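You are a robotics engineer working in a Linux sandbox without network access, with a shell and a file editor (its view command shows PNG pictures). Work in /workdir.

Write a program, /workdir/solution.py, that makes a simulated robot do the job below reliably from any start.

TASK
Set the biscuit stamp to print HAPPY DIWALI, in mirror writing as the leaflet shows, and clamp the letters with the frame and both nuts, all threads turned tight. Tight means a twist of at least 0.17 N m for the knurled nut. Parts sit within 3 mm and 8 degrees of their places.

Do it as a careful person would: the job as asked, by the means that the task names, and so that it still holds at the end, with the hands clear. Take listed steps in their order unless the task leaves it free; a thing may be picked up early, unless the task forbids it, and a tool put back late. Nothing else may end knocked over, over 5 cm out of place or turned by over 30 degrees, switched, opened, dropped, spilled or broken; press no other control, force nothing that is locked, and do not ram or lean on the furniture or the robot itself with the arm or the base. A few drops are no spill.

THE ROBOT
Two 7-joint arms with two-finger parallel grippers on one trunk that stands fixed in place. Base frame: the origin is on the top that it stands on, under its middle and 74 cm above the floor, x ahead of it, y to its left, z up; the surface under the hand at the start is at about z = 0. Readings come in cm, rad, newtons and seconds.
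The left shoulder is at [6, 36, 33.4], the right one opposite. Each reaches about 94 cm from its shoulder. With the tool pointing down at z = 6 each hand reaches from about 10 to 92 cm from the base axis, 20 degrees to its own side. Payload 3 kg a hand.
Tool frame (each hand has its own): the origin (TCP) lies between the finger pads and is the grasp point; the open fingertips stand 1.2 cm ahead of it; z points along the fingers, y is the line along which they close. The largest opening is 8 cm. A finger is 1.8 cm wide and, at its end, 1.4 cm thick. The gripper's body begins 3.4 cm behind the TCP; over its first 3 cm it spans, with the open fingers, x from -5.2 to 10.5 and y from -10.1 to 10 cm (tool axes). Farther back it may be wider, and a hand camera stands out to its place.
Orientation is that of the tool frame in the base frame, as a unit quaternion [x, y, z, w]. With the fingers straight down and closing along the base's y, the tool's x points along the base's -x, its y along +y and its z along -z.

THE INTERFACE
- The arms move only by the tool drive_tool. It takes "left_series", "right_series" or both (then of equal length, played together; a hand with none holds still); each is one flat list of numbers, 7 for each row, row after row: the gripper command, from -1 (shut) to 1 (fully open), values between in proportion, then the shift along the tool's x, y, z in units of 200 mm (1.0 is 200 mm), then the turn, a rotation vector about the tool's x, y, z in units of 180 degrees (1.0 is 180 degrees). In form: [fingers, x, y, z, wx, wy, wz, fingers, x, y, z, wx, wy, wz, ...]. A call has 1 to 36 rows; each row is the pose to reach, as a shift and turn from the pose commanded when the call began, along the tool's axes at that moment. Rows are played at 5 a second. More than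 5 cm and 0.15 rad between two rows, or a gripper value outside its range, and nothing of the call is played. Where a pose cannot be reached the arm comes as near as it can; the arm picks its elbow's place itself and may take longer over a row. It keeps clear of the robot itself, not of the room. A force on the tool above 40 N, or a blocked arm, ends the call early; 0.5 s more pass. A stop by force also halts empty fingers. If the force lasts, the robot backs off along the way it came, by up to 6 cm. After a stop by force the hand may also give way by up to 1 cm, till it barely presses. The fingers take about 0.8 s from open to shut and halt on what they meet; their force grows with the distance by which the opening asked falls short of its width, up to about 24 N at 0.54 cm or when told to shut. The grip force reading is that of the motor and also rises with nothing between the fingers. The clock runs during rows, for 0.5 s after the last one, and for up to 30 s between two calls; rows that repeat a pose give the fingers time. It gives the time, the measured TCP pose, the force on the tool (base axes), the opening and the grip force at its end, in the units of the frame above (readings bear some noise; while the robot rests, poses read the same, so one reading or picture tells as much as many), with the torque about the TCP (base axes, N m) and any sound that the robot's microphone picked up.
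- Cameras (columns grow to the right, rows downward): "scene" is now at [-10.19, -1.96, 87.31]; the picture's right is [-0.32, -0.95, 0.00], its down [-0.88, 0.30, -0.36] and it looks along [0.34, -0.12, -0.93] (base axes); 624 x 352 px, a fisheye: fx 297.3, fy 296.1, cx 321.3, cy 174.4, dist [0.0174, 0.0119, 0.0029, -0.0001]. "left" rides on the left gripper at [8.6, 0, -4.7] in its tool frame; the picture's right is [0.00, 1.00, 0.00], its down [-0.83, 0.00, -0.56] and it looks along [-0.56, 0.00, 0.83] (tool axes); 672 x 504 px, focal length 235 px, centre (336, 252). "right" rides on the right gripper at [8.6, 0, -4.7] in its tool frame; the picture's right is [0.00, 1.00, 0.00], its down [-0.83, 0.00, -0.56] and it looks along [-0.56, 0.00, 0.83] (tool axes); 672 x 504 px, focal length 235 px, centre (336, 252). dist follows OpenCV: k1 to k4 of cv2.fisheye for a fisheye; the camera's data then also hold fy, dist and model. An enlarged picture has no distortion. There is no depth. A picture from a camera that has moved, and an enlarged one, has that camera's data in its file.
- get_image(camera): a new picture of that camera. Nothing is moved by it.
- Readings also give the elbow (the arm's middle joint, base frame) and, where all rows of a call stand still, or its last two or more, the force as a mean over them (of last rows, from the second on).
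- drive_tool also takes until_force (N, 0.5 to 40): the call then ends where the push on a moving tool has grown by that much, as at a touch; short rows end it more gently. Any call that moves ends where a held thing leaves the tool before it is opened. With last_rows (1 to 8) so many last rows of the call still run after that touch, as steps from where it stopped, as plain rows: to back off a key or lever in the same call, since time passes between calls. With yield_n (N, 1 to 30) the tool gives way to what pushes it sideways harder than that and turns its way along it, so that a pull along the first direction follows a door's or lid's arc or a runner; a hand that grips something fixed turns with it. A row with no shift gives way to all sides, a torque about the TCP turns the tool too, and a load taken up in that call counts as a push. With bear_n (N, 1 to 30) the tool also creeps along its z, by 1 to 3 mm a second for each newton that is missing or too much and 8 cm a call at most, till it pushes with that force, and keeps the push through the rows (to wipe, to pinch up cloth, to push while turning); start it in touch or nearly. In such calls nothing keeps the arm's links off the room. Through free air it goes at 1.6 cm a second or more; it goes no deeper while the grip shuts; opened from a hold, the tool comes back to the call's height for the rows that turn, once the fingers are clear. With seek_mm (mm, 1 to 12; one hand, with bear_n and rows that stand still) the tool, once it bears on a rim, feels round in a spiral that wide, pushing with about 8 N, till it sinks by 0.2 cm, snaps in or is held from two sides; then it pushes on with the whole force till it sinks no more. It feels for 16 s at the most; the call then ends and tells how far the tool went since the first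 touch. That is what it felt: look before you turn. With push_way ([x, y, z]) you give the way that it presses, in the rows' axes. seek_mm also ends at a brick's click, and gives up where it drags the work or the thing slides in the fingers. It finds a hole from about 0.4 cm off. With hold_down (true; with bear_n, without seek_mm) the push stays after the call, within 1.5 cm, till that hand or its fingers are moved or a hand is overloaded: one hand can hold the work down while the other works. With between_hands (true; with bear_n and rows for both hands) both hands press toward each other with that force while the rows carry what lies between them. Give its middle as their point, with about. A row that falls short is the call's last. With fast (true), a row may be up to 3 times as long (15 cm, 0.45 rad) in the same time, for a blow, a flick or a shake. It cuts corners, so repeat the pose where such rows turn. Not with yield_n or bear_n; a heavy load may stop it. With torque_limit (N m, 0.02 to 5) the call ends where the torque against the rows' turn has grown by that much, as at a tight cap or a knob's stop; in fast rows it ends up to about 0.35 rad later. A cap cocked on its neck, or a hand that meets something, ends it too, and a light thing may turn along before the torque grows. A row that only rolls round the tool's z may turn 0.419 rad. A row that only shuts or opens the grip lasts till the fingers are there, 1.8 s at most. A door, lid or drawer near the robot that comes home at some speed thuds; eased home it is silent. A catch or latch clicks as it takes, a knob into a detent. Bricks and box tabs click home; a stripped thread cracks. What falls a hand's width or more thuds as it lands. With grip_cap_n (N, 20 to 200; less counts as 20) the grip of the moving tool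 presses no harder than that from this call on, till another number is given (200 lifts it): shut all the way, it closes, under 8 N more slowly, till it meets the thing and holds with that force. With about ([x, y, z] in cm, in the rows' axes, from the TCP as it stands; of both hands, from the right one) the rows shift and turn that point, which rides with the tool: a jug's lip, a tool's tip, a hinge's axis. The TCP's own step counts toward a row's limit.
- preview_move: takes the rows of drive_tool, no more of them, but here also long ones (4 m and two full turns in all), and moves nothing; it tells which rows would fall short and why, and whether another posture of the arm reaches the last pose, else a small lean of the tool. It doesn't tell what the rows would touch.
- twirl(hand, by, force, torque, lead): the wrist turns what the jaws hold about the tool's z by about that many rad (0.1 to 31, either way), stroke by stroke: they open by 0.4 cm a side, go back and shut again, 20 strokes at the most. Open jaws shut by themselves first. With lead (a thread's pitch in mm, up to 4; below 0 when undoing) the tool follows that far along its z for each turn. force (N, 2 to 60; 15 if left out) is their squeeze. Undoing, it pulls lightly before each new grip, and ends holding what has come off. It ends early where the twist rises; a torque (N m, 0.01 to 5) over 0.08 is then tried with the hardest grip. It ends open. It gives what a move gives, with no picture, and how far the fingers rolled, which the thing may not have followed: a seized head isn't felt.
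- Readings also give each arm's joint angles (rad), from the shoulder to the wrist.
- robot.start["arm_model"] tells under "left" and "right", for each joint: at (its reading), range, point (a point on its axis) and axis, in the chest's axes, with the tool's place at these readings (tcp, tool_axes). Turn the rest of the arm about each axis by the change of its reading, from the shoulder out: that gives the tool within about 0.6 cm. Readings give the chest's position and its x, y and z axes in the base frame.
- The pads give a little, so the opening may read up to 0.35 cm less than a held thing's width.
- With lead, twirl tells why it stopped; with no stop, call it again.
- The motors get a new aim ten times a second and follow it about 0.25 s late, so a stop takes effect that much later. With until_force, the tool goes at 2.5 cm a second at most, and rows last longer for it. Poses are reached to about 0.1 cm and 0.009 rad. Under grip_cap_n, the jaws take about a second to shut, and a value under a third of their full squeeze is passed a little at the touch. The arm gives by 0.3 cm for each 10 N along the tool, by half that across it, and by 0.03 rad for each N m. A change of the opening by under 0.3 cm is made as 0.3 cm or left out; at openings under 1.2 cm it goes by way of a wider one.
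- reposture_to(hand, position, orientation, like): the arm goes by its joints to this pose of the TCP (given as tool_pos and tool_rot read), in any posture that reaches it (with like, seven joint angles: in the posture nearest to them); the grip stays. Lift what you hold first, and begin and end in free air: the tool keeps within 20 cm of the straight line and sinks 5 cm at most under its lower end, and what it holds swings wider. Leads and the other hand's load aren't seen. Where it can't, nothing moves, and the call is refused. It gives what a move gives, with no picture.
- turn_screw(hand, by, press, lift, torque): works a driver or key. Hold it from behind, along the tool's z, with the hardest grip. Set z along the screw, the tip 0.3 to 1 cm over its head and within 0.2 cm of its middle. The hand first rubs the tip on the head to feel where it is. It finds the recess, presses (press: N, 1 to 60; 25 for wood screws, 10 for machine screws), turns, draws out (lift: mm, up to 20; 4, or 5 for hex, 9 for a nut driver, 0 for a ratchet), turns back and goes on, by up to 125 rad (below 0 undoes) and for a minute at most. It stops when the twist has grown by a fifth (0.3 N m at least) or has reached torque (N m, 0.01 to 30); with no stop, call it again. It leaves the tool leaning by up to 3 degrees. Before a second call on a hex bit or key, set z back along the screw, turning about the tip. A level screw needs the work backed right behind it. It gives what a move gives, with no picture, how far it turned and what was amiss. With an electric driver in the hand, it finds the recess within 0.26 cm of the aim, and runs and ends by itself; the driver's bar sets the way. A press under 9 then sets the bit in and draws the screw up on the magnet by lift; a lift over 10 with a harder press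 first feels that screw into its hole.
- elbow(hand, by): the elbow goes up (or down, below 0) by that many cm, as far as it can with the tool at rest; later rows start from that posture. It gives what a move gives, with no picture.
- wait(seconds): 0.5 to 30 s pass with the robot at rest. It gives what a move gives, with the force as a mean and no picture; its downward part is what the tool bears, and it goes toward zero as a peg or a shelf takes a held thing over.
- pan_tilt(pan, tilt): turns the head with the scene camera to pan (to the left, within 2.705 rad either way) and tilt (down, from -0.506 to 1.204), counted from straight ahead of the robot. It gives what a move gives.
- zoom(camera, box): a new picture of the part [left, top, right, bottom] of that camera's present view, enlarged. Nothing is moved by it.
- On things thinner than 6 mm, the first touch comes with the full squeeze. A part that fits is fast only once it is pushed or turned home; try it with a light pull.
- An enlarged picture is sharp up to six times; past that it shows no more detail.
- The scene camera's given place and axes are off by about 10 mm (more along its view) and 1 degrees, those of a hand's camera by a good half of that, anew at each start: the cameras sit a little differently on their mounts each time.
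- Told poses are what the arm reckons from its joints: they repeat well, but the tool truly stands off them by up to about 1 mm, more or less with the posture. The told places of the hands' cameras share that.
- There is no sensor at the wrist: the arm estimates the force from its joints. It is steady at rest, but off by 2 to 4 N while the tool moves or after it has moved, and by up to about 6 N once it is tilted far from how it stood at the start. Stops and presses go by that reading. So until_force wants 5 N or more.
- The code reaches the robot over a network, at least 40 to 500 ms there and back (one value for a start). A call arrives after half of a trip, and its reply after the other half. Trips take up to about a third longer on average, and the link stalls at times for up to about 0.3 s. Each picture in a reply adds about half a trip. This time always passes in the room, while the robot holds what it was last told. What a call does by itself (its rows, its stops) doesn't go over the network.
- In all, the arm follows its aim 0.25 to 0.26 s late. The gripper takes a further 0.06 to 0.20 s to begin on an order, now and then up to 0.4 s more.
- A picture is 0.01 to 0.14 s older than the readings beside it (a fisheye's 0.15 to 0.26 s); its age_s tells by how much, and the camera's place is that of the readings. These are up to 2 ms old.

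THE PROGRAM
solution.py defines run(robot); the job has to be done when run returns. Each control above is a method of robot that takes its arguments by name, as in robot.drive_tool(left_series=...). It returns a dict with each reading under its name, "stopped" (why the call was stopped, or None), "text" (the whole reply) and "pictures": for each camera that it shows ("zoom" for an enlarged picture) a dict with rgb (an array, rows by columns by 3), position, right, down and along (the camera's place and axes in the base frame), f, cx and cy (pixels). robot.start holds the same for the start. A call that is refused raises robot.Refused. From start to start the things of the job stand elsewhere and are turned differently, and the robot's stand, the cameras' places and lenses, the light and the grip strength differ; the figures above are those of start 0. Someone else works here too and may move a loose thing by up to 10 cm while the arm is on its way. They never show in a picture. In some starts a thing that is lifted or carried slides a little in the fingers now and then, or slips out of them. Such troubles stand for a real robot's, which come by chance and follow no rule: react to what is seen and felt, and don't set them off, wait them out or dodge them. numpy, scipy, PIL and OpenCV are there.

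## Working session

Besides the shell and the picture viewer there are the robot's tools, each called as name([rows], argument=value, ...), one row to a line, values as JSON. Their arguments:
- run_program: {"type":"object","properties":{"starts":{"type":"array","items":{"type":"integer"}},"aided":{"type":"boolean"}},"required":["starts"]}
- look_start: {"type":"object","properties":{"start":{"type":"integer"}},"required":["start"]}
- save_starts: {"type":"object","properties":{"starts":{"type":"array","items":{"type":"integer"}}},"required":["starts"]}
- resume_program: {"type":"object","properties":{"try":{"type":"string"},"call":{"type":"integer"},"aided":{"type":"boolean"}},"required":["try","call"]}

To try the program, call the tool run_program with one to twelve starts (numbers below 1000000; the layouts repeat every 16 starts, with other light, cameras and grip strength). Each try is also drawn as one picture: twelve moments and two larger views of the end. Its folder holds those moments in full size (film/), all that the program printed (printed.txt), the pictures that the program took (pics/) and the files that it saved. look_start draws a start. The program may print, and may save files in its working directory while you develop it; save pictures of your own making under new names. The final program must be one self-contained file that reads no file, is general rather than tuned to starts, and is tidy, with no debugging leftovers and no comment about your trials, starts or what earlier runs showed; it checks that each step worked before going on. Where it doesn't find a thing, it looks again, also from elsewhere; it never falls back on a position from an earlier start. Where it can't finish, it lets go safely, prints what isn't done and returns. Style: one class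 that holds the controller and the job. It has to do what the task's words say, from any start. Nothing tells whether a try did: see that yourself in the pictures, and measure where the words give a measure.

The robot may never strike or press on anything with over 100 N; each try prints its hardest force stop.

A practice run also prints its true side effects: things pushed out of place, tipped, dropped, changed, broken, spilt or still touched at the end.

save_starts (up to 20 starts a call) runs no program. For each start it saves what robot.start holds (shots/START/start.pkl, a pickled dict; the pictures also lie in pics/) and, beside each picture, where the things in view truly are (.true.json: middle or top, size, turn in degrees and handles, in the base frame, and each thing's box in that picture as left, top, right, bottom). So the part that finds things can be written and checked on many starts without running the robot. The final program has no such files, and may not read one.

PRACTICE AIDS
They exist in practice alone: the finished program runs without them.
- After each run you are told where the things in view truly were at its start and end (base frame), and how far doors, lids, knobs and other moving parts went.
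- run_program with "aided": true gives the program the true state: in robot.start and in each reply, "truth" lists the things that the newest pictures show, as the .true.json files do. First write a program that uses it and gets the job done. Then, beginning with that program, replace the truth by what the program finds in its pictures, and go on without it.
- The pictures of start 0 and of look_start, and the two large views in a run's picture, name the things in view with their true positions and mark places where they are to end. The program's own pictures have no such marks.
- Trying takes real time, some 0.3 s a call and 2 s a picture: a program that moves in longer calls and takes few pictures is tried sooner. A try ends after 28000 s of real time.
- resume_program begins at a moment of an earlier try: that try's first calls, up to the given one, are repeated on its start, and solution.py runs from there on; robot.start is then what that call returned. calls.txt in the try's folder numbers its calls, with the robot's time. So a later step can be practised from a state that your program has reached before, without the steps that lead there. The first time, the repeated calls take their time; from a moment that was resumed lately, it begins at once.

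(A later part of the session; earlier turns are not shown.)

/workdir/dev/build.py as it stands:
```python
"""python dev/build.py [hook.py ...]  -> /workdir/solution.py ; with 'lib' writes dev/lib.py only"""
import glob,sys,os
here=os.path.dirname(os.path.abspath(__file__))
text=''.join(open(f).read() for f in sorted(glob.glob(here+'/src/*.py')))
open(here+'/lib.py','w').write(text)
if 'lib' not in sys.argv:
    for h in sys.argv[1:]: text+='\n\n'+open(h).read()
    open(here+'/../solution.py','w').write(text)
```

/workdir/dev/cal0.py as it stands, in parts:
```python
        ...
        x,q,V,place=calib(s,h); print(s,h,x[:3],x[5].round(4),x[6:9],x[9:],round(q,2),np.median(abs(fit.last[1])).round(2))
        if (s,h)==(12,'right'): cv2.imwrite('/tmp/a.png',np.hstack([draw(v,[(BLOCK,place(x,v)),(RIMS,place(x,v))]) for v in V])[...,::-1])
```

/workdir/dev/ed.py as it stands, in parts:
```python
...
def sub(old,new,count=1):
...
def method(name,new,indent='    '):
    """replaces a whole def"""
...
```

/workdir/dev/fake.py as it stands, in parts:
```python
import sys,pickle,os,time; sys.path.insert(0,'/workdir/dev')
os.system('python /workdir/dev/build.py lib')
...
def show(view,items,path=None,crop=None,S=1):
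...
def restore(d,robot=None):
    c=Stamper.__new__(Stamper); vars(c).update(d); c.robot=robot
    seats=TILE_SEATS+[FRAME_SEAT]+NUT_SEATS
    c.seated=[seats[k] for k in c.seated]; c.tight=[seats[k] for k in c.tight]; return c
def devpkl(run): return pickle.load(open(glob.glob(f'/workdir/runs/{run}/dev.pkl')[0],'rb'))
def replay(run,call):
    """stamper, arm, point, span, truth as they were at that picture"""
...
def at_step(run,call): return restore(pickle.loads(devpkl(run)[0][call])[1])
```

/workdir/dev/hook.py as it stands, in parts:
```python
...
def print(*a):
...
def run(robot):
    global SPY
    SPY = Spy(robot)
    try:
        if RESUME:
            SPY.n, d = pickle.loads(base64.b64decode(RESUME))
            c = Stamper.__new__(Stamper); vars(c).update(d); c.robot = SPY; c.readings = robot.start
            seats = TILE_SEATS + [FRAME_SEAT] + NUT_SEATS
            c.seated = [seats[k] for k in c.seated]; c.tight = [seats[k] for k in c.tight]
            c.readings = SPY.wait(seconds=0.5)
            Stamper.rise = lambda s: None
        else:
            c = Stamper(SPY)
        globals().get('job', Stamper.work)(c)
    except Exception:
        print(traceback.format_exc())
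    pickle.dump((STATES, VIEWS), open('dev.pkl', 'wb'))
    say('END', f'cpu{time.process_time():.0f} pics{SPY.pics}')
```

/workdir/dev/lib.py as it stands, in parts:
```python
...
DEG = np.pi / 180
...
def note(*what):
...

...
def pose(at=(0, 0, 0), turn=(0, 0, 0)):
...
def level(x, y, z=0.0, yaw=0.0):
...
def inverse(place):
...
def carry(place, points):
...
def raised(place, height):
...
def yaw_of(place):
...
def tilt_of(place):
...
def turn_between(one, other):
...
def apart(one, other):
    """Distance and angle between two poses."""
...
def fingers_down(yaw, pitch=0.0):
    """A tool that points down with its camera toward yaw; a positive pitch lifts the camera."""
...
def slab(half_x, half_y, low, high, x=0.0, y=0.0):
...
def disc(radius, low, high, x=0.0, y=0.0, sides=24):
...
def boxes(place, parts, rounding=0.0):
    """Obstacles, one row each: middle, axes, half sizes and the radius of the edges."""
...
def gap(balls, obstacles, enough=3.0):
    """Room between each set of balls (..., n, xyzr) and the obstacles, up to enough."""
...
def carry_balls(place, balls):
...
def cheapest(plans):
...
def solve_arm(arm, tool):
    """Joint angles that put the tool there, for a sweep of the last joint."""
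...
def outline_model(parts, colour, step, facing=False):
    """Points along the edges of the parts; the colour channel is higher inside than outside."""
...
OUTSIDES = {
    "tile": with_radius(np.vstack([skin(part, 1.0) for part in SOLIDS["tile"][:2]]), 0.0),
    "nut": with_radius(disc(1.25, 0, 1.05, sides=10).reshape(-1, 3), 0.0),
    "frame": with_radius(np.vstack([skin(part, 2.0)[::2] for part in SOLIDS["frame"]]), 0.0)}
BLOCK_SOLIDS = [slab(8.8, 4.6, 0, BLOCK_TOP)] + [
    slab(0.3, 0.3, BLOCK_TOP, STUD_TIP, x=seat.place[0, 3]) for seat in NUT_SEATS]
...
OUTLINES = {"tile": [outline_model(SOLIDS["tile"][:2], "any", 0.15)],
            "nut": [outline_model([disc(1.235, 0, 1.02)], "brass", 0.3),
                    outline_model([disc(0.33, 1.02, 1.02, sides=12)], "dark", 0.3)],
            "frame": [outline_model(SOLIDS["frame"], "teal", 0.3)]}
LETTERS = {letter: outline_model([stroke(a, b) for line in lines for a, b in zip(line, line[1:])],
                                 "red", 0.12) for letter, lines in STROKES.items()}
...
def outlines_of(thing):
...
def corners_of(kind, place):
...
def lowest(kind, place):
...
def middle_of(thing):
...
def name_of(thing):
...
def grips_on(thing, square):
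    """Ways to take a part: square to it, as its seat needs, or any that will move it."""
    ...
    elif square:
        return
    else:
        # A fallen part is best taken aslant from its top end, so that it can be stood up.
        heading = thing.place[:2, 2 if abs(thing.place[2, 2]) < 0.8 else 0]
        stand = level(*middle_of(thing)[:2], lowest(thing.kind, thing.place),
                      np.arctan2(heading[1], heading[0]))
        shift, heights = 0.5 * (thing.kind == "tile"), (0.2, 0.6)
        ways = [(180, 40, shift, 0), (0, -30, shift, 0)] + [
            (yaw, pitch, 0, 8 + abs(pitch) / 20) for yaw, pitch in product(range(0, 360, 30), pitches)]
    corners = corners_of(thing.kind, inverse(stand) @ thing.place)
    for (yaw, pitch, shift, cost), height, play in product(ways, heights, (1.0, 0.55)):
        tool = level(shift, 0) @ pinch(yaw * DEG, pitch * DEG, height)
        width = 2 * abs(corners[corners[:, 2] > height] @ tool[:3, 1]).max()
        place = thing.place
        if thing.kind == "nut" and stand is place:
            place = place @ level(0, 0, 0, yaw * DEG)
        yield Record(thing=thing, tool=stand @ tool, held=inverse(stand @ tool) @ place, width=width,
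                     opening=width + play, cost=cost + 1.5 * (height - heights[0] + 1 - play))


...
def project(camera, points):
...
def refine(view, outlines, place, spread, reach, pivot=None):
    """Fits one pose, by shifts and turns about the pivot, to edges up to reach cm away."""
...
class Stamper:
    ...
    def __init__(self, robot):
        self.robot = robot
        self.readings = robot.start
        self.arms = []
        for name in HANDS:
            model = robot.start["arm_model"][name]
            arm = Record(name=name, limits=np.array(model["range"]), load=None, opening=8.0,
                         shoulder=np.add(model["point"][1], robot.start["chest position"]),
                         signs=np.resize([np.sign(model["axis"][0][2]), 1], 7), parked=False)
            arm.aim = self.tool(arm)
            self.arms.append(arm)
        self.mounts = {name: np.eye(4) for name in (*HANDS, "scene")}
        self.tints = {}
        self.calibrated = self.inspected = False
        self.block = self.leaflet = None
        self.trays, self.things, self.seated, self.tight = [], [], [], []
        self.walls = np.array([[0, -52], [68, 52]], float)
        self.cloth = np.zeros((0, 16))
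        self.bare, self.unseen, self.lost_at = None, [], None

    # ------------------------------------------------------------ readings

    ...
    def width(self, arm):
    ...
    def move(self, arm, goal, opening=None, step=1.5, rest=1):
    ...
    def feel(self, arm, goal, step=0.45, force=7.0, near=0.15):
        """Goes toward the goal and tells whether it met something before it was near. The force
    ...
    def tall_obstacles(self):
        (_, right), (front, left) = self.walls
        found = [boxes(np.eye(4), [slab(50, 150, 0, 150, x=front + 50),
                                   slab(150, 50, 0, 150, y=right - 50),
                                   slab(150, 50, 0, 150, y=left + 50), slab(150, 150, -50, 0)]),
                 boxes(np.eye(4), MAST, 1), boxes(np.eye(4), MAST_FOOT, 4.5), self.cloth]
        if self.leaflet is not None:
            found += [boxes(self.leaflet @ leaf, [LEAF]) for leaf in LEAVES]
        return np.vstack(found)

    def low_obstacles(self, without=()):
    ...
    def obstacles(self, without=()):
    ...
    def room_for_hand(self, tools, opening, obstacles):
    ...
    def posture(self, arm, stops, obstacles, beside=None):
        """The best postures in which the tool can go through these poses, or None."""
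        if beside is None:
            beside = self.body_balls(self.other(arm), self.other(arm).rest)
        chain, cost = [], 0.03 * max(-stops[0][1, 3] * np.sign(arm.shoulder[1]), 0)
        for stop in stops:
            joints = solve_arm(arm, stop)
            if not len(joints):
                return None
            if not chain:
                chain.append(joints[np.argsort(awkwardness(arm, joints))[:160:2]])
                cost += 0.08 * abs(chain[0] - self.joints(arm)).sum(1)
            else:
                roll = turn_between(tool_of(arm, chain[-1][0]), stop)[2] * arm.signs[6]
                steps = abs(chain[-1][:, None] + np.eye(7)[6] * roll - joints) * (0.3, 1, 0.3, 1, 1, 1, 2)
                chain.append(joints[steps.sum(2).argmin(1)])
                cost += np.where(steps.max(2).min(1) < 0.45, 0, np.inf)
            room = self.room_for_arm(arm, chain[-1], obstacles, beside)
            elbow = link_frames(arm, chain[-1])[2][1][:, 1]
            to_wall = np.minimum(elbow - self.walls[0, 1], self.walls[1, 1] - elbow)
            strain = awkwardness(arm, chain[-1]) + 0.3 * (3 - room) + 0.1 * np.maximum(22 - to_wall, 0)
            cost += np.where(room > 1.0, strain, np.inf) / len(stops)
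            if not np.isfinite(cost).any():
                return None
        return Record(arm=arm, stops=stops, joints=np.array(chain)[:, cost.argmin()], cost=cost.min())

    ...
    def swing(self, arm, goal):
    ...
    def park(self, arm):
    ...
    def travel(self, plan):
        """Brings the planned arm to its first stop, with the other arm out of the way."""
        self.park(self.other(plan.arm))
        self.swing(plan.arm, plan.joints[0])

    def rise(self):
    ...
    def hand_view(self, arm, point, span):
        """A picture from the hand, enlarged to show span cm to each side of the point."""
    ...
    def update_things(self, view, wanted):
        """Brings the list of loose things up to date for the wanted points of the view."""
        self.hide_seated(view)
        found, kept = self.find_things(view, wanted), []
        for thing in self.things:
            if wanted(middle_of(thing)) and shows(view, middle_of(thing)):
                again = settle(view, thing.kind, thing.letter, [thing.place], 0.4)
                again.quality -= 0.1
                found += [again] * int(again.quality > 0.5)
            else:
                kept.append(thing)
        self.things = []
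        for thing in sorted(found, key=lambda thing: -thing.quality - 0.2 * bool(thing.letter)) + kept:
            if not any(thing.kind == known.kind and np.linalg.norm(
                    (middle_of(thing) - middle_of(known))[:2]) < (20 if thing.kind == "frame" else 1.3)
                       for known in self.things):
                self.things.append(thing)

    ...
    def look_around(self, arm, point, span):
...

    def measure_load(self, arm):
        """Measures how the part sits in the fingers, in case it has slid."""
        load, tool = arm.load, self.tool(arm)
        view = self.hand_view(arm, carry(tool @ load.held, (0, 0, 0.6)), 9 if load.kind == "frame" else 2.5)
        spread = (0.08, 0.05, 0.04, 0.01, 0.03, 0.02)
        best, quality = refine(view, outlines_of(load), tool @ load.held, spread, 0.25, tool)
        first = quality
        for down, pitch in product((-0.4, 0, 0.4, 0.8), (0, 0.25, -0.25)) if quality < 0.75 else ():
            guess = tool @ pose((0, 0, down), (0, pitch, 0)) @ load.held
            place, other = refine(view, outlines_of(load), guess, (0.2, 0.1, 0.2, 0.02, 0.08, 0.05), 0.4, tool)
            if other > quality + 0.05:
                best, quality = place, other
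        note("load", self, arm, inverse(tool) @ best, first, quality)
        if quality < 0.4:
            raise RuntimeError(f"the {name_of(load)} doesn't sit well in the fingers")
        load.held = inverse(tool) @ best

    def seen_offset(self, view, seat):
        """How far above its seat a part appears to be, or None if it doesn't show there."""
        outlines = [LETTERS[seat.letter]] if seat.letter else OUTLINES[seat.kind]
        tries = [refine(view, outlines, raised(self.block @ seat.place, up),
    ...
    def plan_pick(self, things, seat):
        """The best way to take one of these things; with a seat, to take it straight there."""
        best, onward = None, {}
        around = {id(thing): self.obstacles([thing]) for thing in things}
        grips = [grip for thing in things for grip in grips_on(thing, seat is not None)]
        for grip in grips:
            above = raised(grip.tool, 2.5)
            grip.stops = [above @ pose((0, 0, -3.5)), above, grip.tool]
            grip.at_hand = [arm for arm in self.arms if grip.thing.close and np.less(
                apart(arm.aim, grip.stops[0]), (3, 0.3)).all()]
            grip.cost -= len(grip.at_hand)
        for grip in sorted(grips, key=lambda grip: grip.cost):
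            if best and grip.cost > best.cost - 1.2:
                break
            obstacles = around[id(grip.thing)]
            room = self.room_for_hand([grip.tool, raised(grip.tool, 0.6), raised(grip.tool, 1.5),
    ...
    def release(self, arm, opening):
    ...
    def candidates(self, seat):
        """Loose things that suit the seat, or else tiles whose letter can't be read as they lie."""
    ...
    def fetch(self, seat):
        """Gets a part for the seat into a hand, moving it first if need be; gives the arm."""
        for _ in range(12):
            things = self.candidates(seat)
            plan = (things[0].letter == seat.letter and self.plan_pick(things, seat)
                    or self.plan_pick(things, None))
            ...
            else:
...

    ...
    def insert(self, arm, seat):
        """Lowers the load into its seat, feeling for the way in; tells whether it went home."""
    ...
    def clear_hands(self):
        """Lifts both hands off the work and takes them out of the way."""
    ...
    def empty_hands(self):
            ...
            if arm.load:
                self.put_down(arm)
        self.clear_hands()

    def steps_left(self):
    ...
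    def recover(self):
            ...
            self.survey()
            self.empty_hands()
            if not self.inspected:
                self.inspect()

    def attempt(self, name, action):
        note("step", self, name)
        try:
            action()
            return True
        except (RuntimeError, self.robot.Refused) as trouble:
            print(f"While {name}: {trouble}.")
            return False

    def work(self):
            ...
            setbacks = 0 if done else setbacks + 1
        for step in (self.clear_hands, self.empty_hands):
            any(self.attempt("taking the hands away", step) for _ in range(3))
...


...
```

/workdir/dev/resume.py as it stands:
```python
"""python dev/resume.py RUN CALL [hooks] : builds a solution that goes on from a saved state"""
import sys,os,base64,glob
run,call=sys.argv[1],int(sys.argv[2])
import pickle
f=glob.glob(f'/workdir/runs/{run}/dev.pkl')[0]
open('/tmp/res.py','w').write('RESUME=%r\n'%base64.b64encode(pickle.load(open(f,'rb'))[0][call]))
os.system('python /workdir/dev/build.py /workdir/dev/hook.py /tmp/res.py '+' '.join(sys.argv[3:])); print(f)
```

```bash
cd /workdir; cat > /tmp/n3.py <<'EOF'
import sys; sys.path.insert(0,'/workdir/dev')
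from fake import *
import lib
L=pickle.load(open('/tmp/nutloads.pkl','rb'))
ims=[]
for run,call in L:
    c,arm,point,span,truth=replay(run,call)
    view=c.hand_view(arm,point,span); view.hidden[:]=0
    load,tool=arm.load,c.tool(arm)
    t=min([t for t in truth if 'nut' in t['name']],key=lambda t:np.linalg.norm(np.subtract(t['centre'],(tool@load.held)[:3,3])))
    print(run,call,'true',t['centre'],t['foot_top_z'],'block',[b['centre'] for b in truth if 'block' in b['name']],c.block[:3,3])
    for R in (1.2,1.235,1.25):
        O=[outline_model([disc(R,1.02,1.02,sides=48)],'brass',0.15),outline_model([disc(0.33,1.02,1.02,sides=24)],'any',0.08),outline_model([disc(R,0,1.02)],'brass',0.3)]
        best,q=refine(view,O,tool@load.held,(0.3,0.1,0.3,0.01,0.03,0.02),0.3,tool)
        print('   ',R,(inverse(tool)@best-load.held)[:3,3],carry(best,(0,0,.52)),'%.1f %.2f'%(np.degrees(tilt_of(best)),q))
        if R==1.235: ims.append(show(view,[(o,best) for o in O])[40:460,126:546])
cv2.imwrite('/tmp/a.png',np.vstack([np.hstack(ims[k:k+3]) for k in (0,3,6)])[...,::-1])
EOF
python /tmp/n3.py
```

```text
019_start8/ 383 true [38.0, -9.9, 5.5] [4.9, 6.0] block [[38.7, -2.8, 1.9]] [38.72 -2.81  0.  ]
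    1.2 [ 0.16 -0.08 -0.15] [37.89 -9.91  5.57] 0.5 0.79
    1.235 [ 0.01 -0.08 -0.03] [ 37.98 -10.03   5.46] 0.8 0.78
    1.25 [-0.08 -0.08  0.04] [ 38.04 -10.1    5.39] 0.7 0.69
019_start8/ 405 true [39.4, 4.2, 5.3] [4.8, 5.8] block [[38.7, -2.9, 1.9]] [38.65 -2.96 -0.01]
    1.2 [ 0.07 -0.01  0.02] [39.41  4.15  5.41] 0.5 0.67
    1.235 [-0.09 -0.01  0.12] [39.37  4.3   5.31] 0.4 0.73
    1.25 [-0.16 -0.01  0.16] [39.35  4.37  5.27] 0.5 0.76
019_start8/ 424 true [39.4, 4.4, 5.2] [4.6, 5.8] block [[38.7, -2.9, 1.9]] [38.72 -2.76  0.  ]
    1.2 [0.11 0.01 0.1 ] [39.41  4.36  5.3 ] 2.4 0.66
    1.235 [-0.02  0.01  0.19] [39.37  4.49  5.22] 2.9 0.68
    1.25 [-0.1   0.02  0.24] [39.35  4.57  5.16] 3.0 0.68
025_start12/ 358 true [37.7, -9.0, 5.5] [5.0, 6.0] block [[37.8, -2.1, 1.9]] [37.79 -1.89  0.07]
    1.2 [ 0.36 -0.07 -0.12] [37.62 -8.82  5.6 ] 0.8 0.84
    1.235 [ 0.17 -0.06 -0.01] [37.67 -9.    5.48] 0.9 0.86
    1.25 [ 0.07 -0.06  0.05] [37.69 -9.09  5.42] 0.8 0.82
025_start12/ 379 true [37.7, 5.1, 5.3] [4.8, 5.8] block [[37.8, -2.2, 1.9]] [37.7  -2.07 -0.01]
    1.2 [ 0.22 -0.07  0.01] [37.73  5.36  5.4 ] 1.0 0.74
    1.235 [ 0.01 -0.06  0.14] [37.69  5.16  5.28] 0.9 0.71
    1.25 [-0.07 -0.06  0.19] [37.68  5.08  5.23] 0.8 0.70
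025_start6/ 323 true [36.9, -1.7, 5.4] [4.8, 5.9] block [[36.8, 5.3, 1.9]] [36.91  5.43 -0.03]
    1.2 [ 0.33  0.04 -0.13] [36.93 -1.48  5.5 ] 1.1 0.77
    1.235 [0.1  0.03 0.03] [36.97 -1.7   5.34] 1.1 0.79
    1.25 [-0.    0.03  0.1 ] [36.99 -1.8   5.28] 1.0 0.72
025_start6/ 371 true [36.8, 12.6, 5.4] [4.9, 6.0] block [[36.8, 5.3, 1.9]] [36.81  5.41 -0.02]
    1.2 [ 0.21 -0.02 -0.04] [36.78 12.73  5.59] 0.7 0.75
    1.235 [-0.02 -0.02  0.14] [36.76 12.66  5.3 ] 2.1 0.68
    1.25 [-0.12 -0.03  0.21] [36.75 12.63  5.18] 2.2 0.63
025_start6/ 390 true [36.7, 12.5, 5.2] [4.7, 5.8] block [[36.8, 5.4, 1.9]] [36.81  5.41 -0.03]
    1.2 [-0.03 -0.01 -0.  ] [36.75 12.61  5.37] 1.2 0.70
    1.235 [-0.25 -0.02  0.16] [36.73 12.55  5.1 ] 1.9 0.66
    1.25 [-0.34 -0.02  0.24] [36.73 12.52  4.98] 2.5 0.61
025_start6/ 415 true [36.9, 12.7, 5.0] [4.4, 5.5] block [[36.8, 5.6, 1.9]] [36.86  5.49 -0.02]
    1.2 [0.01 0.02 0.2 ] [36.89 12.84  5.19] 0.9 0.74
    1.235 [-0.22  0.01  0.36] [36.87 12.78  4.92] 0.9 0.77
    1.25 [-0.31  0.01  0.44] [36.86 12.76  4.79] 0.8 0.67
```

View /tmp/a.png

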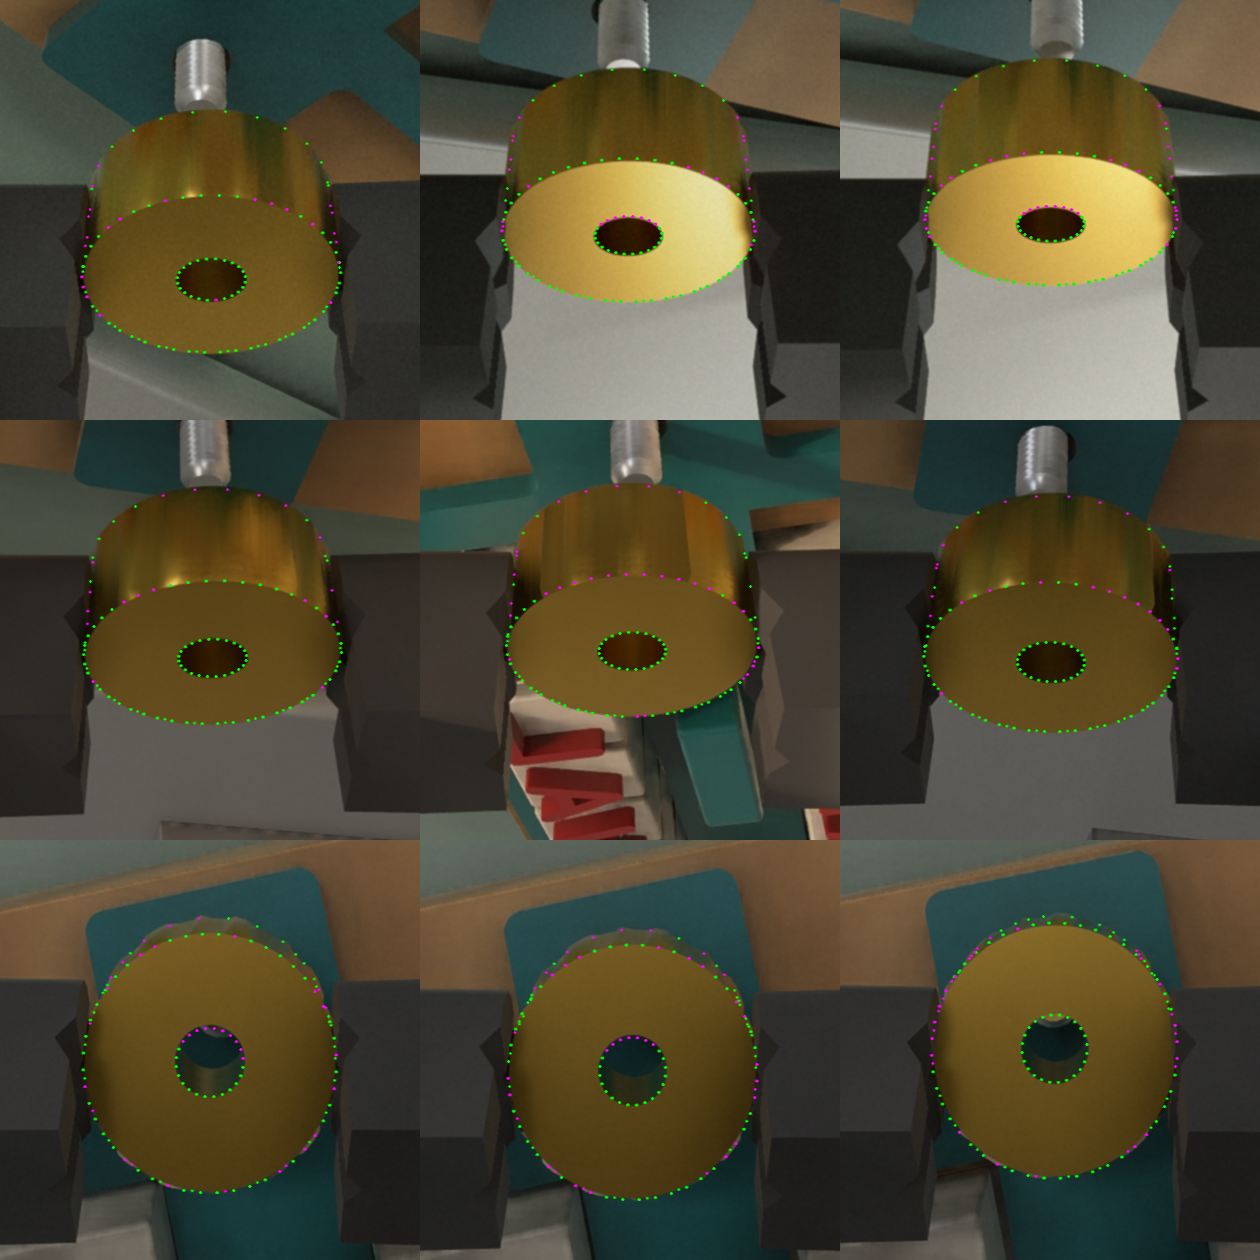

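```bash
cd /workdir; cat > /tmp/e2.py <<'EOF'
import sys; sys.path.insert(0,'/workdir/dev')
from ed import *
sub('''LETTERS = {letter''','''HELD_NUT = [outline_model([disc(1.233, 1.02, 1.02, sides=48)], "brass", 0.15),
            outline_model([disc(0.33, 1.02, 1.02)], "any", 0.08), OUTLINES["nut"][0]]
LETTERS = {letter''')
method('measure_load','''
    def measure_load(self, arm):
        """Measures how the part sits in the fingers, in case it has slid."""
        load, tool = arm.load, self.tool(arm)
        view = self.hand_view(arm, carry(tool @ load.held, (0, 0, 0.6)), 9 if load.kind == "frame" else 2.5)
        outlines, spread = outlines_of(load), (0.08, 0.05, 0.04, 0.01, 0.03, 0.02)
        if load.kind == "nut":
            view.hidden[:] = 0
            outlines, spread = HELD_NUT, (0.3, 0.1, 0.3, 0.01, 0.03, 0.02)
        best, quality = refine(view, outlines, tool @ load.held, spread, 0.3, tool)
        for down, pitch in product((-0.4, 0, 0.4, 0.8), (0, 0.25, -0.25)) if quality < 0.75 else ():
            guess = tool @ pose((0, 0, down), (0, pitch, 0)) @ load.held
            place, other = refine(view, outlines, guess, (0.25, 0.1, 0.25, 0.02, 0.08, 0.05), 0.4, tool)
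            if other > quality + 0.05:
                best, quality = place, other
        note("load", self, arm, inverse(tool) @ best, 0, quality)
        if quality < 0.4:
            raise RuntimeError(f"the {name_of(load)} doesn't sit well in the fingers")
        load.held = inverse(tool) @ best
''')
EOF
python /tmp/e2.py; grep -n "=====\|!!\|plan \|grip \| look " runs/025_start13*/log.txt | sed -n '/\[211 /,$p' | cut -c1-190 | head -48
cat > /tmp/p1.py <<'EOF'
import sys; sys.path.insert(0,'/workdir/dev')
from fake import *
for run,call in (('025_start6',456),('025_start13',None)):
    S=devpkl(run)[0]
    for call in sorted(S):
        c=at_step(run,call)
        arm=next((a for a in c.arms if a.load),None)
        if arm and c.tool(arm)[2,3]>30: break
    load=arm.load; print(run,call,arm.name,load.kind,load.held[:3,3],np.degrees(turn_between(fingers_down(0),load.held)))
    centre = corners_of(load.kind, np.eye(4)).mean(0) * (0, 0, 0.7)
    def unrest(pitch):
        place = fingers_down(0, pitch) @ load.held
        return carry(place, centre)[2] - lowest(load.kind, place) + 0.6 * tilt_of(place)
    print([(p,round(unrest(p*DEG),2),round(np.degrees(tilt_of(fingers_down(0,p*DEG)@load.held)))) for p in range(-30,41,10)])
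    pitch = min(np.arange(-30, 41, 2) * DEG, key=unrest)
    tool=fingers_down(0,pitch); goal=level(25,0,-lowest(load.kind,tool@load.held))@tool
    print(np.degrees(pitch),goal[:3,3],c.room_for_hand([goal],4,boxes(np.eye(4),[slab(150,150,-50,0)])),gap(carry_balls(goal@load.held,OUTSIDES[load.kind]),c.low_obstacles()))
EOF
python /tmp/p1.py
```

```text
94:[211 290s] ===== placing the W tile cpu11 pics56
95:[211 290s] plan left tile[ 19.99 -23.89   0.75]-66 tilt90 q0.84 cost9.2 pitch0 yaw-1 open3.4 STAGE 
97:[216 298s] look left L[ 16.89 -29.75   1.22]-70 q0.93 err[0.09 0.05 0.02]0; tile[ 20.12 -23.83   0.75]-145 tilt90 q0.86 err[ 0.02  0.07 -0.05]37 IS W
98:[216 298s] plan left tile[ 20.12 -23.83   0.75]-145 tilt90 q0.86 cost9.0 pitch0 yaw178 open3.5 STAGE 
100:[220 306s] look left L[ 16.92 -29.73   1.2 ]-70 q0.94 err[0.12 0.07 0.  ]0; tile[ 20.18 -23.8    0.76]87 tilt90 q0.73 err[ 0.08  0.1  -0.04]89 IS W
101:[220 306s] plan left tile[ 20.18 -23.8    0.76]87 tilt90 q0.73 cost8.3 pitch10 yaw179 open3.4 STAGE at hand
102:[224 314s] grip 2.35 2.43 [-0.05  0.01 -0.  ] [-0.3  0.8 -0.3]
105:[233 328s] look left tile[20.08  0.01  0.75]-115 tilt90 q0.79 err[ 0.28 -0.09 -0.05]-85 IS W; A[22.77 -7.48  1.22]-162 q0.97 err[-0.13  0.02  0.02]1
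106:[233 328s] plan left tile[20.08  0.01  0.75]-115 tilt90 q0.79 cost7.2 pitch0 yaw150 open3.6 STAGE at hand
107:[237 334s] grip 2.35 2.6 [-0.09  0.03  0.01] [-0.8 -0.4  1. ]
110:[247 350s] look left tile[20.35  0.91  0.75]165 tilt90 q0.78 err[-0.15  0.01 -0.05]-75 IS W; A[22.77 -7.48  1.22]-162 q0.97 err[-0.13  0.02  0.02]1
111:[247 350s] plan left tile[20.35  0.91  0.75]165 tilt90 q0.78 cost8.5 pitch0 yaw60 open3.6 STAGE 
112:[251 356s] look left tile[20.35  0.85  0.76]80 tilt90 q0.62 err[-0.15 -0.05 -0.04]20 IS W
113:[251 356s] plan left tile[20.35  0.85  0.76]80 tilt90 q0.62 cost7.1 pitch0 yaw60 open3.6 STAGE at hand
114:[255 362s] grip 2.35 2.6 [ 0.02 -0.05  0.01] [ 0.8  0.4 -0.6]
117:[265 378s] look left tile[20.32  0.74  0.75]148 tilt90 q0.79 err[-0.08  0.04 -0.05]88 IS W; A[22.77 -7.48  1.22]-162 q0.97 err[-0.13  0.02  0.02]1
118:[265 378s] plan left tile[20.32  0.74  0.75]148 tilt90 q0.79 cost8.5 pitch0 yaw60 open3.6 STAGE 
119:[269 383s] look left tile[20.31  0.69  0.76]139 tilt90 q0.72 err[-0.09 -0.01 -0.04]79 IS W
120:[269 383s] plan left tile[20.31  0.69  0.76]139 tilt90 q0.72 cost7.1 pitch0 yaw60 open3.6 STAGE at hand
121:[273 389s] grip 2.35 2.6 [ 0.03 -0.07  0.  ] [0.4 0.4 0.2]
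124:[283 404s] look left tile[20.38  0.76  0.75]152 tilt90 q0.78 err[-0.12  0.06 -0.05]-87 IS W; A[22.77 -7.48  1.22]-162 q0.97 err[-0.13  0.02  0.02]1
125:[283 404s] plan left tile[20.38  0.76  0.75]152 tilt90 q0.78 cost8.5 pitch0 yaw60 open3.6 STAGE 
126:[287 410s] look left tile[20.34  0.67  0.76]143 tilt90 q0.74 err[-0.16 -0.03 -0.04]84 IS W
127:[287 410s] plan left tile[20.34  0.67  0.76]143 tilt90 q0.74 cost7.1 pitch0 yaw60 open3.6 STAGE at hand
128:[291 416s] grip 2.35 2.59 [-0.05 -0.   -0.01] [0.1 1.3 1.1]
131:[301 432s] look left tile[20.36  0.79  0.75]149 tilt90 q0.77 err[-0.04 -0.01 -0.05]90 IS W; A[22.77 -7.48  1.22]-162 q0.97 err[-0.13  0.02  0.02]1
132:[301 432s] plan left tile[20.36  0.79  0.75]149 tilt90 q0.77 cost8.5 pitch0 yaw59 open3.6 STAGE 
133:[305 437s] look left tile[20.34  0.75  0.76]139 tilt90 q0.71 err[-0.06 -0.05 -0.04]80 IS W
134:[305 437s] plan left tile[20.34  0.75  0.76]139 tilt90 q0.71 cost7.1 pitch0 yaw59 open3.6 STAGE at hand
135:[309 444s] grip 2.35 2.59 [-0.06 -0.05 -0.04] [ 1.2  1.1 -0.9]
138:[319 459s] look left tile[20.33  0.75  0.75]153 tilt90 q0.80 err[-0.07  0.05 -0.05]-87 IS W; A[22.77 -7.48  1.22]-162 q0.97 err[-0.13  0.02  0.02]1
139:[319 459s] !! While placing the W tile: the W tile can't be got hold of.
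140:[319 459s] ===== sorting things out cpu17 pics68
150:[334 474s] ===== placing the W tile cpu20 pics78
151:[334 474s] plan right tile[20.19  0.61  0.75]-62 tilt90 q0.90 cost1.8 pitch40 yaw-119 open3.6 STAGE 
152:[338 481s] look right tile[20.22  0.53  0.76]50 tilt90 q0.71 err[-0.18 -0.17 -0.04]-10 IS W
153:[338 481s] plan right tile[20.22  0.53  0.76]50 tilt90 q0.71 cost0.9 pitch40 yaw-120 open3.6 STAGE at hand
154:[342 487s] grip 1.83 2.6 [ 0.03 -0.03  0.01] [-0.6 -1.7  0.8]
155:[343 489s] !! While placing the W tile: no room to put the tile down.
156:[343 489s] ===== sorting things out cpu21 pics79
158:[354 495s] !! While sorting things out: no room to put the tile down.
159:[354 495s] ===== placing the W tile cpu24 pics88
162:[367 510s] look left T[ 31.09 -25.93   1.63]-91 q0.87 err[0.09 0.07 0.03]-1; nut[ 34.16 -32.49   0.92]1 q1.00 err[ 0.16 -0.09  0.02]
164:[371 517s] look left E[40.91 29.42  1.61]-89 q0.94 err[0.11 0.12 0.01]1
166:[375 523s] look left I[42.2   9.65  1.22]-100 q0.94 err[0.1  0.15 0.02]0
167:[378 526s] look left A[22.9  -7.4   1.22]-163 q0.91 err[0.   0.1  0.02]0
168:[381 532s] look left A[22.98 -7.36  1.22]-162 q0.92 err[0.08 0.14 0.02]1
170:[384 537s] look left L[ 16.93 -29.75   1.22]-70 q0.85 err[0.13 0.05 0.02]0; nut[ 24.85 -14.6    0.92]-4 q0.84 err[0.15 0.1  0.02]
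025_start6 427 left nut [-0.24 -0.02  1.44] [ 1.41 45.63  0.9 ]
[(-30, np.float64(2.09), 76), (-20, np.float64(1.98), 66), (-10, np.float64(1.82), 56), (0, np.float64(1.63), 46), (10, np.float64(1.4), 36), (20, np.float64(1.14), 26), (30, np.float64(0.85), 16), (40, np.float64(0.55), 6)]
40.0 [25.    0.    1.38] [-0.12] 3.0
025_start13 354 right tile [ 0.63 -0.1   2.31] [-76.06  -0.   163.14]
[(-30, np.float64(1.28), 20), (-20, np.float64(1.43), 30), (-10, np.float64(1.56), 40), (0, np.float64(1.65), 50), (10, np.float64(1.71), 60), (20, np.float64(1.73), 70), (30, np.float64(1.73), 80), (40, np.float64(1.69), 90)]
-29.999999999999996 [25.    0.    2.53] [-0.] 2.0613231836182218
```

```bash
cd /workdir; cat > /tmp/p2.py <<'EOF'
import sys; sys.path.insert(0,'/workdir/dev')
from fake import *
ims=[]
for call in (216,233,247,265,338):
    c,arm,point,span,truth=replay('025_start13',call)
    keep=[]
    hv=c.hand_view
    def spy(*a): keep.append(hv(*a)); return keep[-1]
    c.hand_view=spy
    c.look_around(arm,point,span)
    t=[t for t in c.things if t.kind=='tile' and not t.letter][0]
    print(call,t.place[:3,2],t.place[:3,0],t.place[:3,3])
    ob=c.obstacles([t])
    for g in grips_on(t,False):
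        if g.cost<1:
            above=raised(g.tool,2.5); stops=[above@pose((0,0,-3.5)),above,g.tool]
            room=c.room_for_hand([g.tool,raised(g.tool,.6),raised(g.tool,1.5),*stops[:2]],g.opening,ob)
            P=[c.posture(a,stops,ob) for a in c.arms]
            print('   ',round(g.cost,2),round(np.degrees(np.arcsin(g.tool[2,0]))),round(np.degrees(yaw_of(g.tool))),room,[p and round(p.cost,2) for p in P])
    v=keep[0]; u=project(v,middle_of(t)).astype(int); im=show(v,[(OUTLINES['tile'][0],t.place)],S=2)
    ims.append(np.pad(im,((150,150),(150,150),(0,0)))[2*u[1]:2*u[1]+300,2*u[0]:2*u[0]+300])
cv2.imwrite('/tmp/a.png',np.hstack(ims)[...,::-1])
EOF
python /tmp/p2.py
```

```text
216 [-1.    0.03  0.  ] [-0. -0. -1.] [ 21.33 -23.84   0.75]
    0.0 40 -2 [-2.82 -2.82 -2.82 -4.43 -2.82] [None, None]
    0.67 40 -2 [-2.82 -2.82 -2.82 -4.43 -2.82] [None, None]
    0.6 40 -2 [-2.82 -2.82 -2.82 -4.34 -2.82] [None, None]
    0.0 -30 178 [-1.77 -1.77 -1.77 -2.69 -1.77] [None, None]
    0.67 -30 178 [-1.77 -1.77 -1.77 -2.69 -1.77] [None, None]
    0.6 -30 178 [-1.77 -1.77 -1.77 -2.48 -1.77] [None, None]
233 [-0.87  0.5  -0.  ] [-0. -0. -1.] [21.02 -0.41  0.75]
    0.0 40 -30 [ 0.2   0.8   0.66 -0.73  0.1 ] [None, None]
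    0.67 40 -30 [ 0.2   0.8   0.66 -0.73  0.1 ] [None, None]
    0.6 40 -30 [ 0.6   1.05  0.39 -0.34  0.02] [None, None]
    0.0 -30 150 [-0.84 -0.24  0.66  1.16  1.27] [np.float64(2.51), np.float64(1.73)]
    0.67 -30 150 [-0.84 -0.24  0.66  1.16  1.27] [np.float64(2.51), np.float64(1.73)]
    0.6 -30 150 [-0.44  0.16  1.06  1.34  1.38] [np.float64(2.54), np.float64(1.72)]
247 [ 0.5   0.87 -0.  ] [-0.  0. -1.] [19.93 -0.03  0.75]
    0.0 40 -120 [-0.12 -0.12  0.53  1.5   1.5 ] [np.float64(1.3), np.float64(0.34)]
    0.67 40 -120 [-0.12 -0.12  0.53  1.5   1.5 ] [np.float64(1.3), np.float64(0.34)]
    0.6 40 -120 [-0.12  0.08  0.92  1.5   1.5 ] [np.float64(1.43), np.float64(0.34)]
    0.0 -30 60 [-0.84 -0.73 -0.73  1.5   0.09] [np.float64(1.69), np.float64(0.56)]
    0.67 -30 60 [-0.84 -0.73 -0.73  1.5   0.09] [np.float64(1.69), np.float64(0.56)]
    0.6 -30 60 [-0.73 -0.73 -0.51  1.5   0.49] [np.float64(1.42), np.float64(0.56)]
265 [0.5  0.86 0.  ] [-0.  0. -1.] [19.89 -0.2   0.75]
    0.0 40 -120 [-0.14 -0.14  0.53  1.5   1.5 ] [np.float64(1.29), np.float64(0.33)]
    0.67 40 -120 [-0.14 -0.14  0.53  1.5   1.5 ] [np.float64(1.29), np.float64(0.33)]
    0.6 40 -120 [-0.14  0.07  0.92  1.5   1.5 ] [np.float64(1.38), np.float64(0.33)]
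    0.0 -30 60 [-0.84 -0.85 -0.85  1.5   0.1 ] [np.float64(1.64), np.float64(0.56)]
    0.67 -30 60 [-0.84 -0.85 -0.85  1.5   0.1 ] [np.float64(1.64), np.float64(0.56)]
    0.6 -30 60 [-0.85 -0.85 -0.5   1.5   0.3 ] [np.float64(1.95), np.float64(0.56)]
338 [0.5  0.87 0.  ] [ 0.  0. -1.] [19.79 -0.41  0.76]
    0.0 40 -120 [-0.02  0.15  0.67  1.5   1.5 ] [np.float64(1.34), np.float64(0.1)]
    0.67 40 -120 [-0.02  0.15  0.67  1.5   1.5 ] [np.float64(1.34), np.float64(0.1)]
    0.6 40 -120 [0.15 0.29 1.03 1.5  1.5 ] [np.float64(1.35), np.float64(0.1)]
    0.0 -30 60 [-0.84 -0.65 -0.56  1.5  -0.08] [np.float64(1.59), np.float64(0.39)]
    0.67 -30 60 [-0.84 -0.65 -0.56  1.5  -0.08] [np.float64(1.59), np.float64(0.39)]
    0.6 -30 60 [-0.79 -0.56 -0.48  1.5  -0.07] [np.float64(1.56), np.float64(0.39)]
```

View /tmp/a.png

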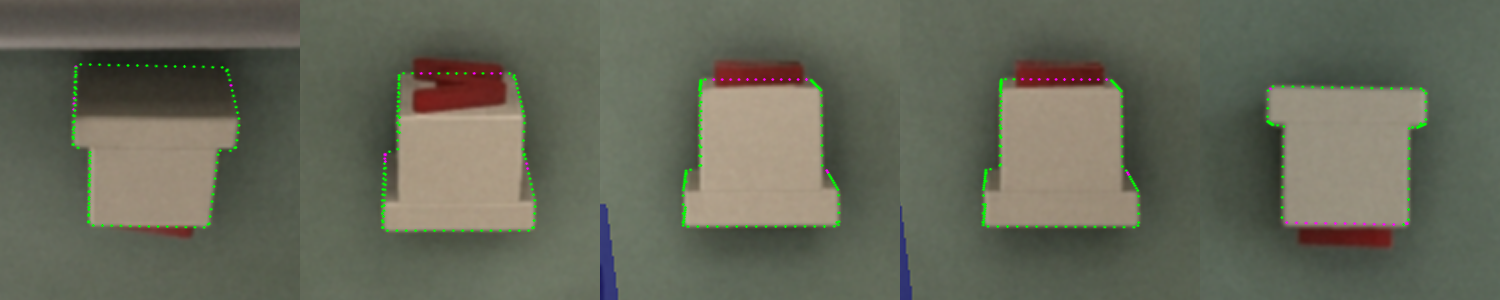

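```bash
cd /workdir; cat > /tmp/e3.py <<'EOF'
import sys; sys.path.insert(0,'/workdir/dev')
from ed import *
sub('ways = [(180, 40, shift, 0), (0, -30, shift, 0)] + [','ways = [(180, 45, shift, 0), (180, 38, shift, 0.5)] + [')
sub('''        yield Record(thing=thing, tool=stand @ tool, held=inverse(stand @ tool) @ place, width=width,
                     opening=width + play, cost=cost + 1.5 * (height - heights[0] + 1 - play))''',
'''        tool, above = stand @ tool, raised(stand @ tool, 2.5)
        yield Record(thing=thing, tool=tool, held=inverse(tool) @ place, width=width,
                     stops=[above @ pose((0, 0, -3.5)), above, tool], opening=width + play,
                     cost=cost + 1.5 * (height - heights[0] + 1 - play))''')
sub('''            above = raised(grip.tool, 2.5)
            grip.stops = [above @ pose((0, 0, -3.5)), above, grip.tool]
''','')
method('put_down','''
    def resting_tool(self, load):
        """The tool, over the origin, that sets the load on the table as upright as can be."""
        tools = [fingers_down(0, pitch * DEG) for pitch in range(-30, 51, 2)]
        tools = [raised(tool, -lowest(load.kind, tool @ load.held)) for tool in tools]
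        lifts = np.maximum(0.15 - self.room_for_hand(tools, 4, boxes(np.eye(4), [TABLE])), 0)
        centre = corners_of(load.kind, np.eye(4)).mean(0) * (0, 0, 0.7)
        unrest = [carry(tool @ load.held, centre)[2] + 0.6 * tilt_of(tool @ load.held) for tool in tools]
        best = np.argmin(unrest + 3 * lifts)
        return raised(tools[best], lifts[best])

    def plan_put_down(self, arm):
        """A way to a free spot of the table. A part that will lie there needs room to be stood up."""
        load, resting, plans = arm.load, self.resting_tool(arm.load), []
        obstacles, low, tall = self.obstacles(), self.low_obstacles(), self.tall_obstacles()
        spots = np.array([(x, y, 6, 0) for x, y in product(range(14, 62, 2), range(-40, 41, 2))])
        free = (np.minimum(gap(spots[:, None] - (0, 0, 5, 0), low, 10),
                           10 if load.kind == "frame" else 5.5)
                + 0.5 * np.minimum(gap(spots[:, None] + (0, 0, 6, 0), tall, 12), 11)
                - 0.02 * np.linalg.norm(spots[:, :2] - arm.aim[:2, 3], axis=1)
                - 0.04 * np.linalg.norm(spots[:, :2] - (28, 0), axis=1))
        for x, y in spots[np.argsort(-free)[:200:5], :2]:
            for yaw in range(0, 360, 30):
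                goal = level(x, y, 0, yaw * DEG) @ resting
                place = goal @ load.held
                plan = (gap(carry_balls(place, OUTSIDES[load.kind]), low) > 0.8
                        and self.room_for_hand([goal], 4, obstacles)[0] > 0.1
                        and self.posture(arm, [raised(goal, 6), goal], obstacles))
                if plan and tilt_of(place) > 35 * DEG:
                    stops = next(grips_on(Record(kind=load.kind, place=place), False)).stops
                    plan.cost += 4 * (self.room_for_hand(stops, 4, low).min() < 1.2 or not any(
                        self.posture(either, stops, obstacles) for either in self.arms))
                plans.append(plan)
            if any(plan and plan.cost < 3 for plan in plans):
                break
        return cheapest(plans)

    def put_down(self, arm):
        load, plan = arm.load, self.plan_put_down(arm)
        if not plan:
            raise RuntimeError(f"no room to put the {name_of(load)} down")
        self.travel(plan)
        goal = plan.stops[1]
        self.move(arm, raised(goal, 2.0), rest=0)
        self.feel(arm, raised(goal, -0.5), 0.2, 6)
        thing = Record(kind=load.kind, letter=load.letter, place=self.tool(arm) @ load.held,
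                       close=False, quality=0)
        self.release(arm, self.width(arm) + 1.6)
        self.things.append(thing)
        self.look_around(arm, middle_of(thing), 8)
''')
sub('''slab(150, 50, 0, 150, y=left + 50), slab(150, 150, -50, 0)]),''','''slab(150, 50, 0, 150, y=left + 50), TABLE]),''')
sub('''BLOCK_SOLIDS = [''','''TABLE = slab(150, 150, -50, 0)
BLOCK_SOLIDS = [''')
sub('''        for _ in range(12):
            things = self.candidates(seat)''','''        self.empty_hands()
        for _ in range(16):
            things = self.candidates(seat)''')
sub('''                self.put_down(arm)
        self.clear_hands()
''','''                self.put_down(arm)
''')
sub('''        for step in (self.clear_hands, self.empty_hands):''','''        for step in (self.clear_hands, self.empty_hands, self.clear_hands):''')
sub('''            if not any(thing.kind == known.kind and np.linalg.norm(
                    (middle_of(thing) - middle_of(known))[:2]) < (20 if thing.kind == "frame" else 1.3)
                       for known in self.things):
                self.things.append(thing)''','''            large = thing.kind == "frame"
            if not any(np.linalg.norm((middle_of(thing) - middle_of(known))[:2]) < (20 if large else 1.35)
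                       for known in self.things if (known.kind == "frame") == large):
                self.things.append(thing)''')
sub('''        self.bare, self.unseen, self.lost_at = None, [], None
''','''        self.bare, self.unseen, self.lost_at = None, [], None
        self.last_plan, self.failed_plans = None, []
''')
sub('''        for stop in stops:
            joints = solve_arm(arm, stop)''','''        cost += 1.5 * sum(np.less(apart(plan.stops[0], stops[0]), (2, 0.3)).all()
                          for plan in self.failed_plans if plan.arm is arm)
        for stop in stops:
            joints = solve_arm(arm, stop)''')
sub('''        self.park(self.other(plan.arm))
        self.swing(plan.arm''','''        self.park(self.other(plan.arm))
        self.last_plan = plan
        self.swing(plan.arm''')
sub('''        note("step", self, name)
        try:''','''        note("step", self, name)
        self.last_plan = None
        try:''')
sub('''            print(f"While {name}: {trouble}.")
''','''            print(f"While {name}: {trouble}.")
            self.failed_plans += filter(None, [self.last_plan])
''')
EOF
python /tmp/e3.py
sed -i 's/c = Stamper.__new__(Stamper); vars(c).update(d)/c = Stamper.__new__(Stamper); vars(c).update(last_plan=None, failed_plans=[]); vars(c).update(d)/' dev/hook.py
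sed -i 's/c=Stamper.__new__(Stamper); vars(c).update(d)/c=Stamper.__new__(Stamper); vars(c).update(last_plan=None,failed_plans=[]); vars(c).update(d)/' dev/fake.py
cat > /tmp/p3.py <<'EOF'
import sys; sys.path.insert(0,'/workdir/dev')
from fake import *
for run,call in (('025_start6',427),('025_start13',354)):
    c=at_step(run,call); arm=next(a for a in c.arms if a.load)
    t=time.time(); p=c.plan_put_down(arm); g=p.stops[1]
    print(g[:3,3],np.degrees(np.arcsin(g[2,0])),np.degrees(tilt_of(g@arm.load.held)),p.cost,time.time()-t)
EOF
python /tmp/p3.py; python dev/resume.py 025_start13 211
```

```text
[26.    2.    1.64] 32.0 13.678179886981917 0.4146301855220684 0.06835603713989258
[20.    0.    2.57] -28.0 21.990724087724438 0.5271592039574824 0.04393887519836426
/workdir/runs/025_start13/dev.pkl
```

resume_program(try="025_start13", call=211, aided=true)

```text
start 13: the program ran to its end; ended at 547 s after 200 calls; force stops 0; side effects: none; picture: runs/026_start13/film.png
truly, at the start (base frame, cm): stamp block middle [31.8, 0.2, 1.9], turned -90.0 degrees; letter h tile middle [34.6, 29.3, 1.6], turned -90.0 degrees; letter p tile middle [13.1, 13.1, 1.2], turned 11.0 degrees; letter d tile middle [43.9, 19.0, 1.6], turned -98.0 degrees; letter i tile middle [16.9, 10.4, 1.2], turned -143.0 degrees; letter w tile middle [20.1, -23.9, 0.8], turned -2.0 degrees; letter a tile middle [34.6, 24.1, 1.6], turned -90.0 degrees; letter l tile middle [16.8, -29.8, 1.2], turned -70.0 degrees; letter i tile middle [42.1, 9.5, 1.2], turned 80.0 degrees; teal frame middle [39.8, -23.8, 2.3], turned -90.0 degrees; knurled nut middle [24.7, -14.7, 0.9], turned 159.0 degrees; letter e tile middle [40.8, 29.3, 1.6], turned -90.0 degrees; letter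 tray middle [34.6, 24.1, 0.7], turned -90.0 degrees; stamp leaflet middle [57.4, 1.9, 13.3], turned -90.0 degrees; napkin middle [26.5, 49.3, 2.0], its own corners [[27.4, 50.7, 0.1], [16.8, 43.7, 0.3], [16.5, 53.3, 0.8], [26.9, 46.8, 5.4]], 19% lying open; frame tray middle [33.8, -23.8, 0.8], turned -90.0 degrees
truly, at the end (base frame, cm): stamp block middle [31.8, 0.2, 1.9], turned -90.0 degrees; letter h tile middle [33.9, -3.3, 3.0], turned -90.0 degrees; letter a tile middle [29.6, 1.1, 3.0], turned -90.0 degrees; letter p tile middle [34.0, 0.2, 3.0], turned -90.0 degrees; letter p tile middle [34.0, 2.0, 3.0], turned -89.0 degrees; letter y tile middle [34.0, 3.8, 3.0], turned -91.0 degrees; letter d tile middle [29.6, -4.2, 3.0], turned -90.0 degrees; letter i tile middle [29.5, -2.4, 3.0], turned -90.0 degrees; letter w tile middle [29.6, -0.7, 3.0], turned -90.0 degrees; letter a tile middle [33.9, -1.5, 3.0], turned -90.0 degrees; letter l tile middle [16.8, -29.8, 1.2], turned -70.0 degrees; letter i tile middle [42.1, 9.5, 1.2], turned 80.0 degrees; teal frame middle [39.8, -23.8, 2.3], turned -90.0 degrees; knurled nut middle [24.7, -14.7, 0.9], turned 159.0 degrees; knurled nut middle [34.0, -32.4, 0.9], turned -175.0 degrees
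While placing the L tile: the left hand fell short of its aim.
While placing the L tile: the left hand fell short of its aim.
While placing the L tile: the left hand fell short of its aim.
While placing the L tile: the left hand fell short of its aim.
While placing the L tile: the left hand fell short of its aim.
While placing the L tile: the left hand fell short of its aim.
Not done: placing the L tile, placing the I tile, placing the frame, placing the nut, placing the nut, tightening a nut, tightening a nut.
```

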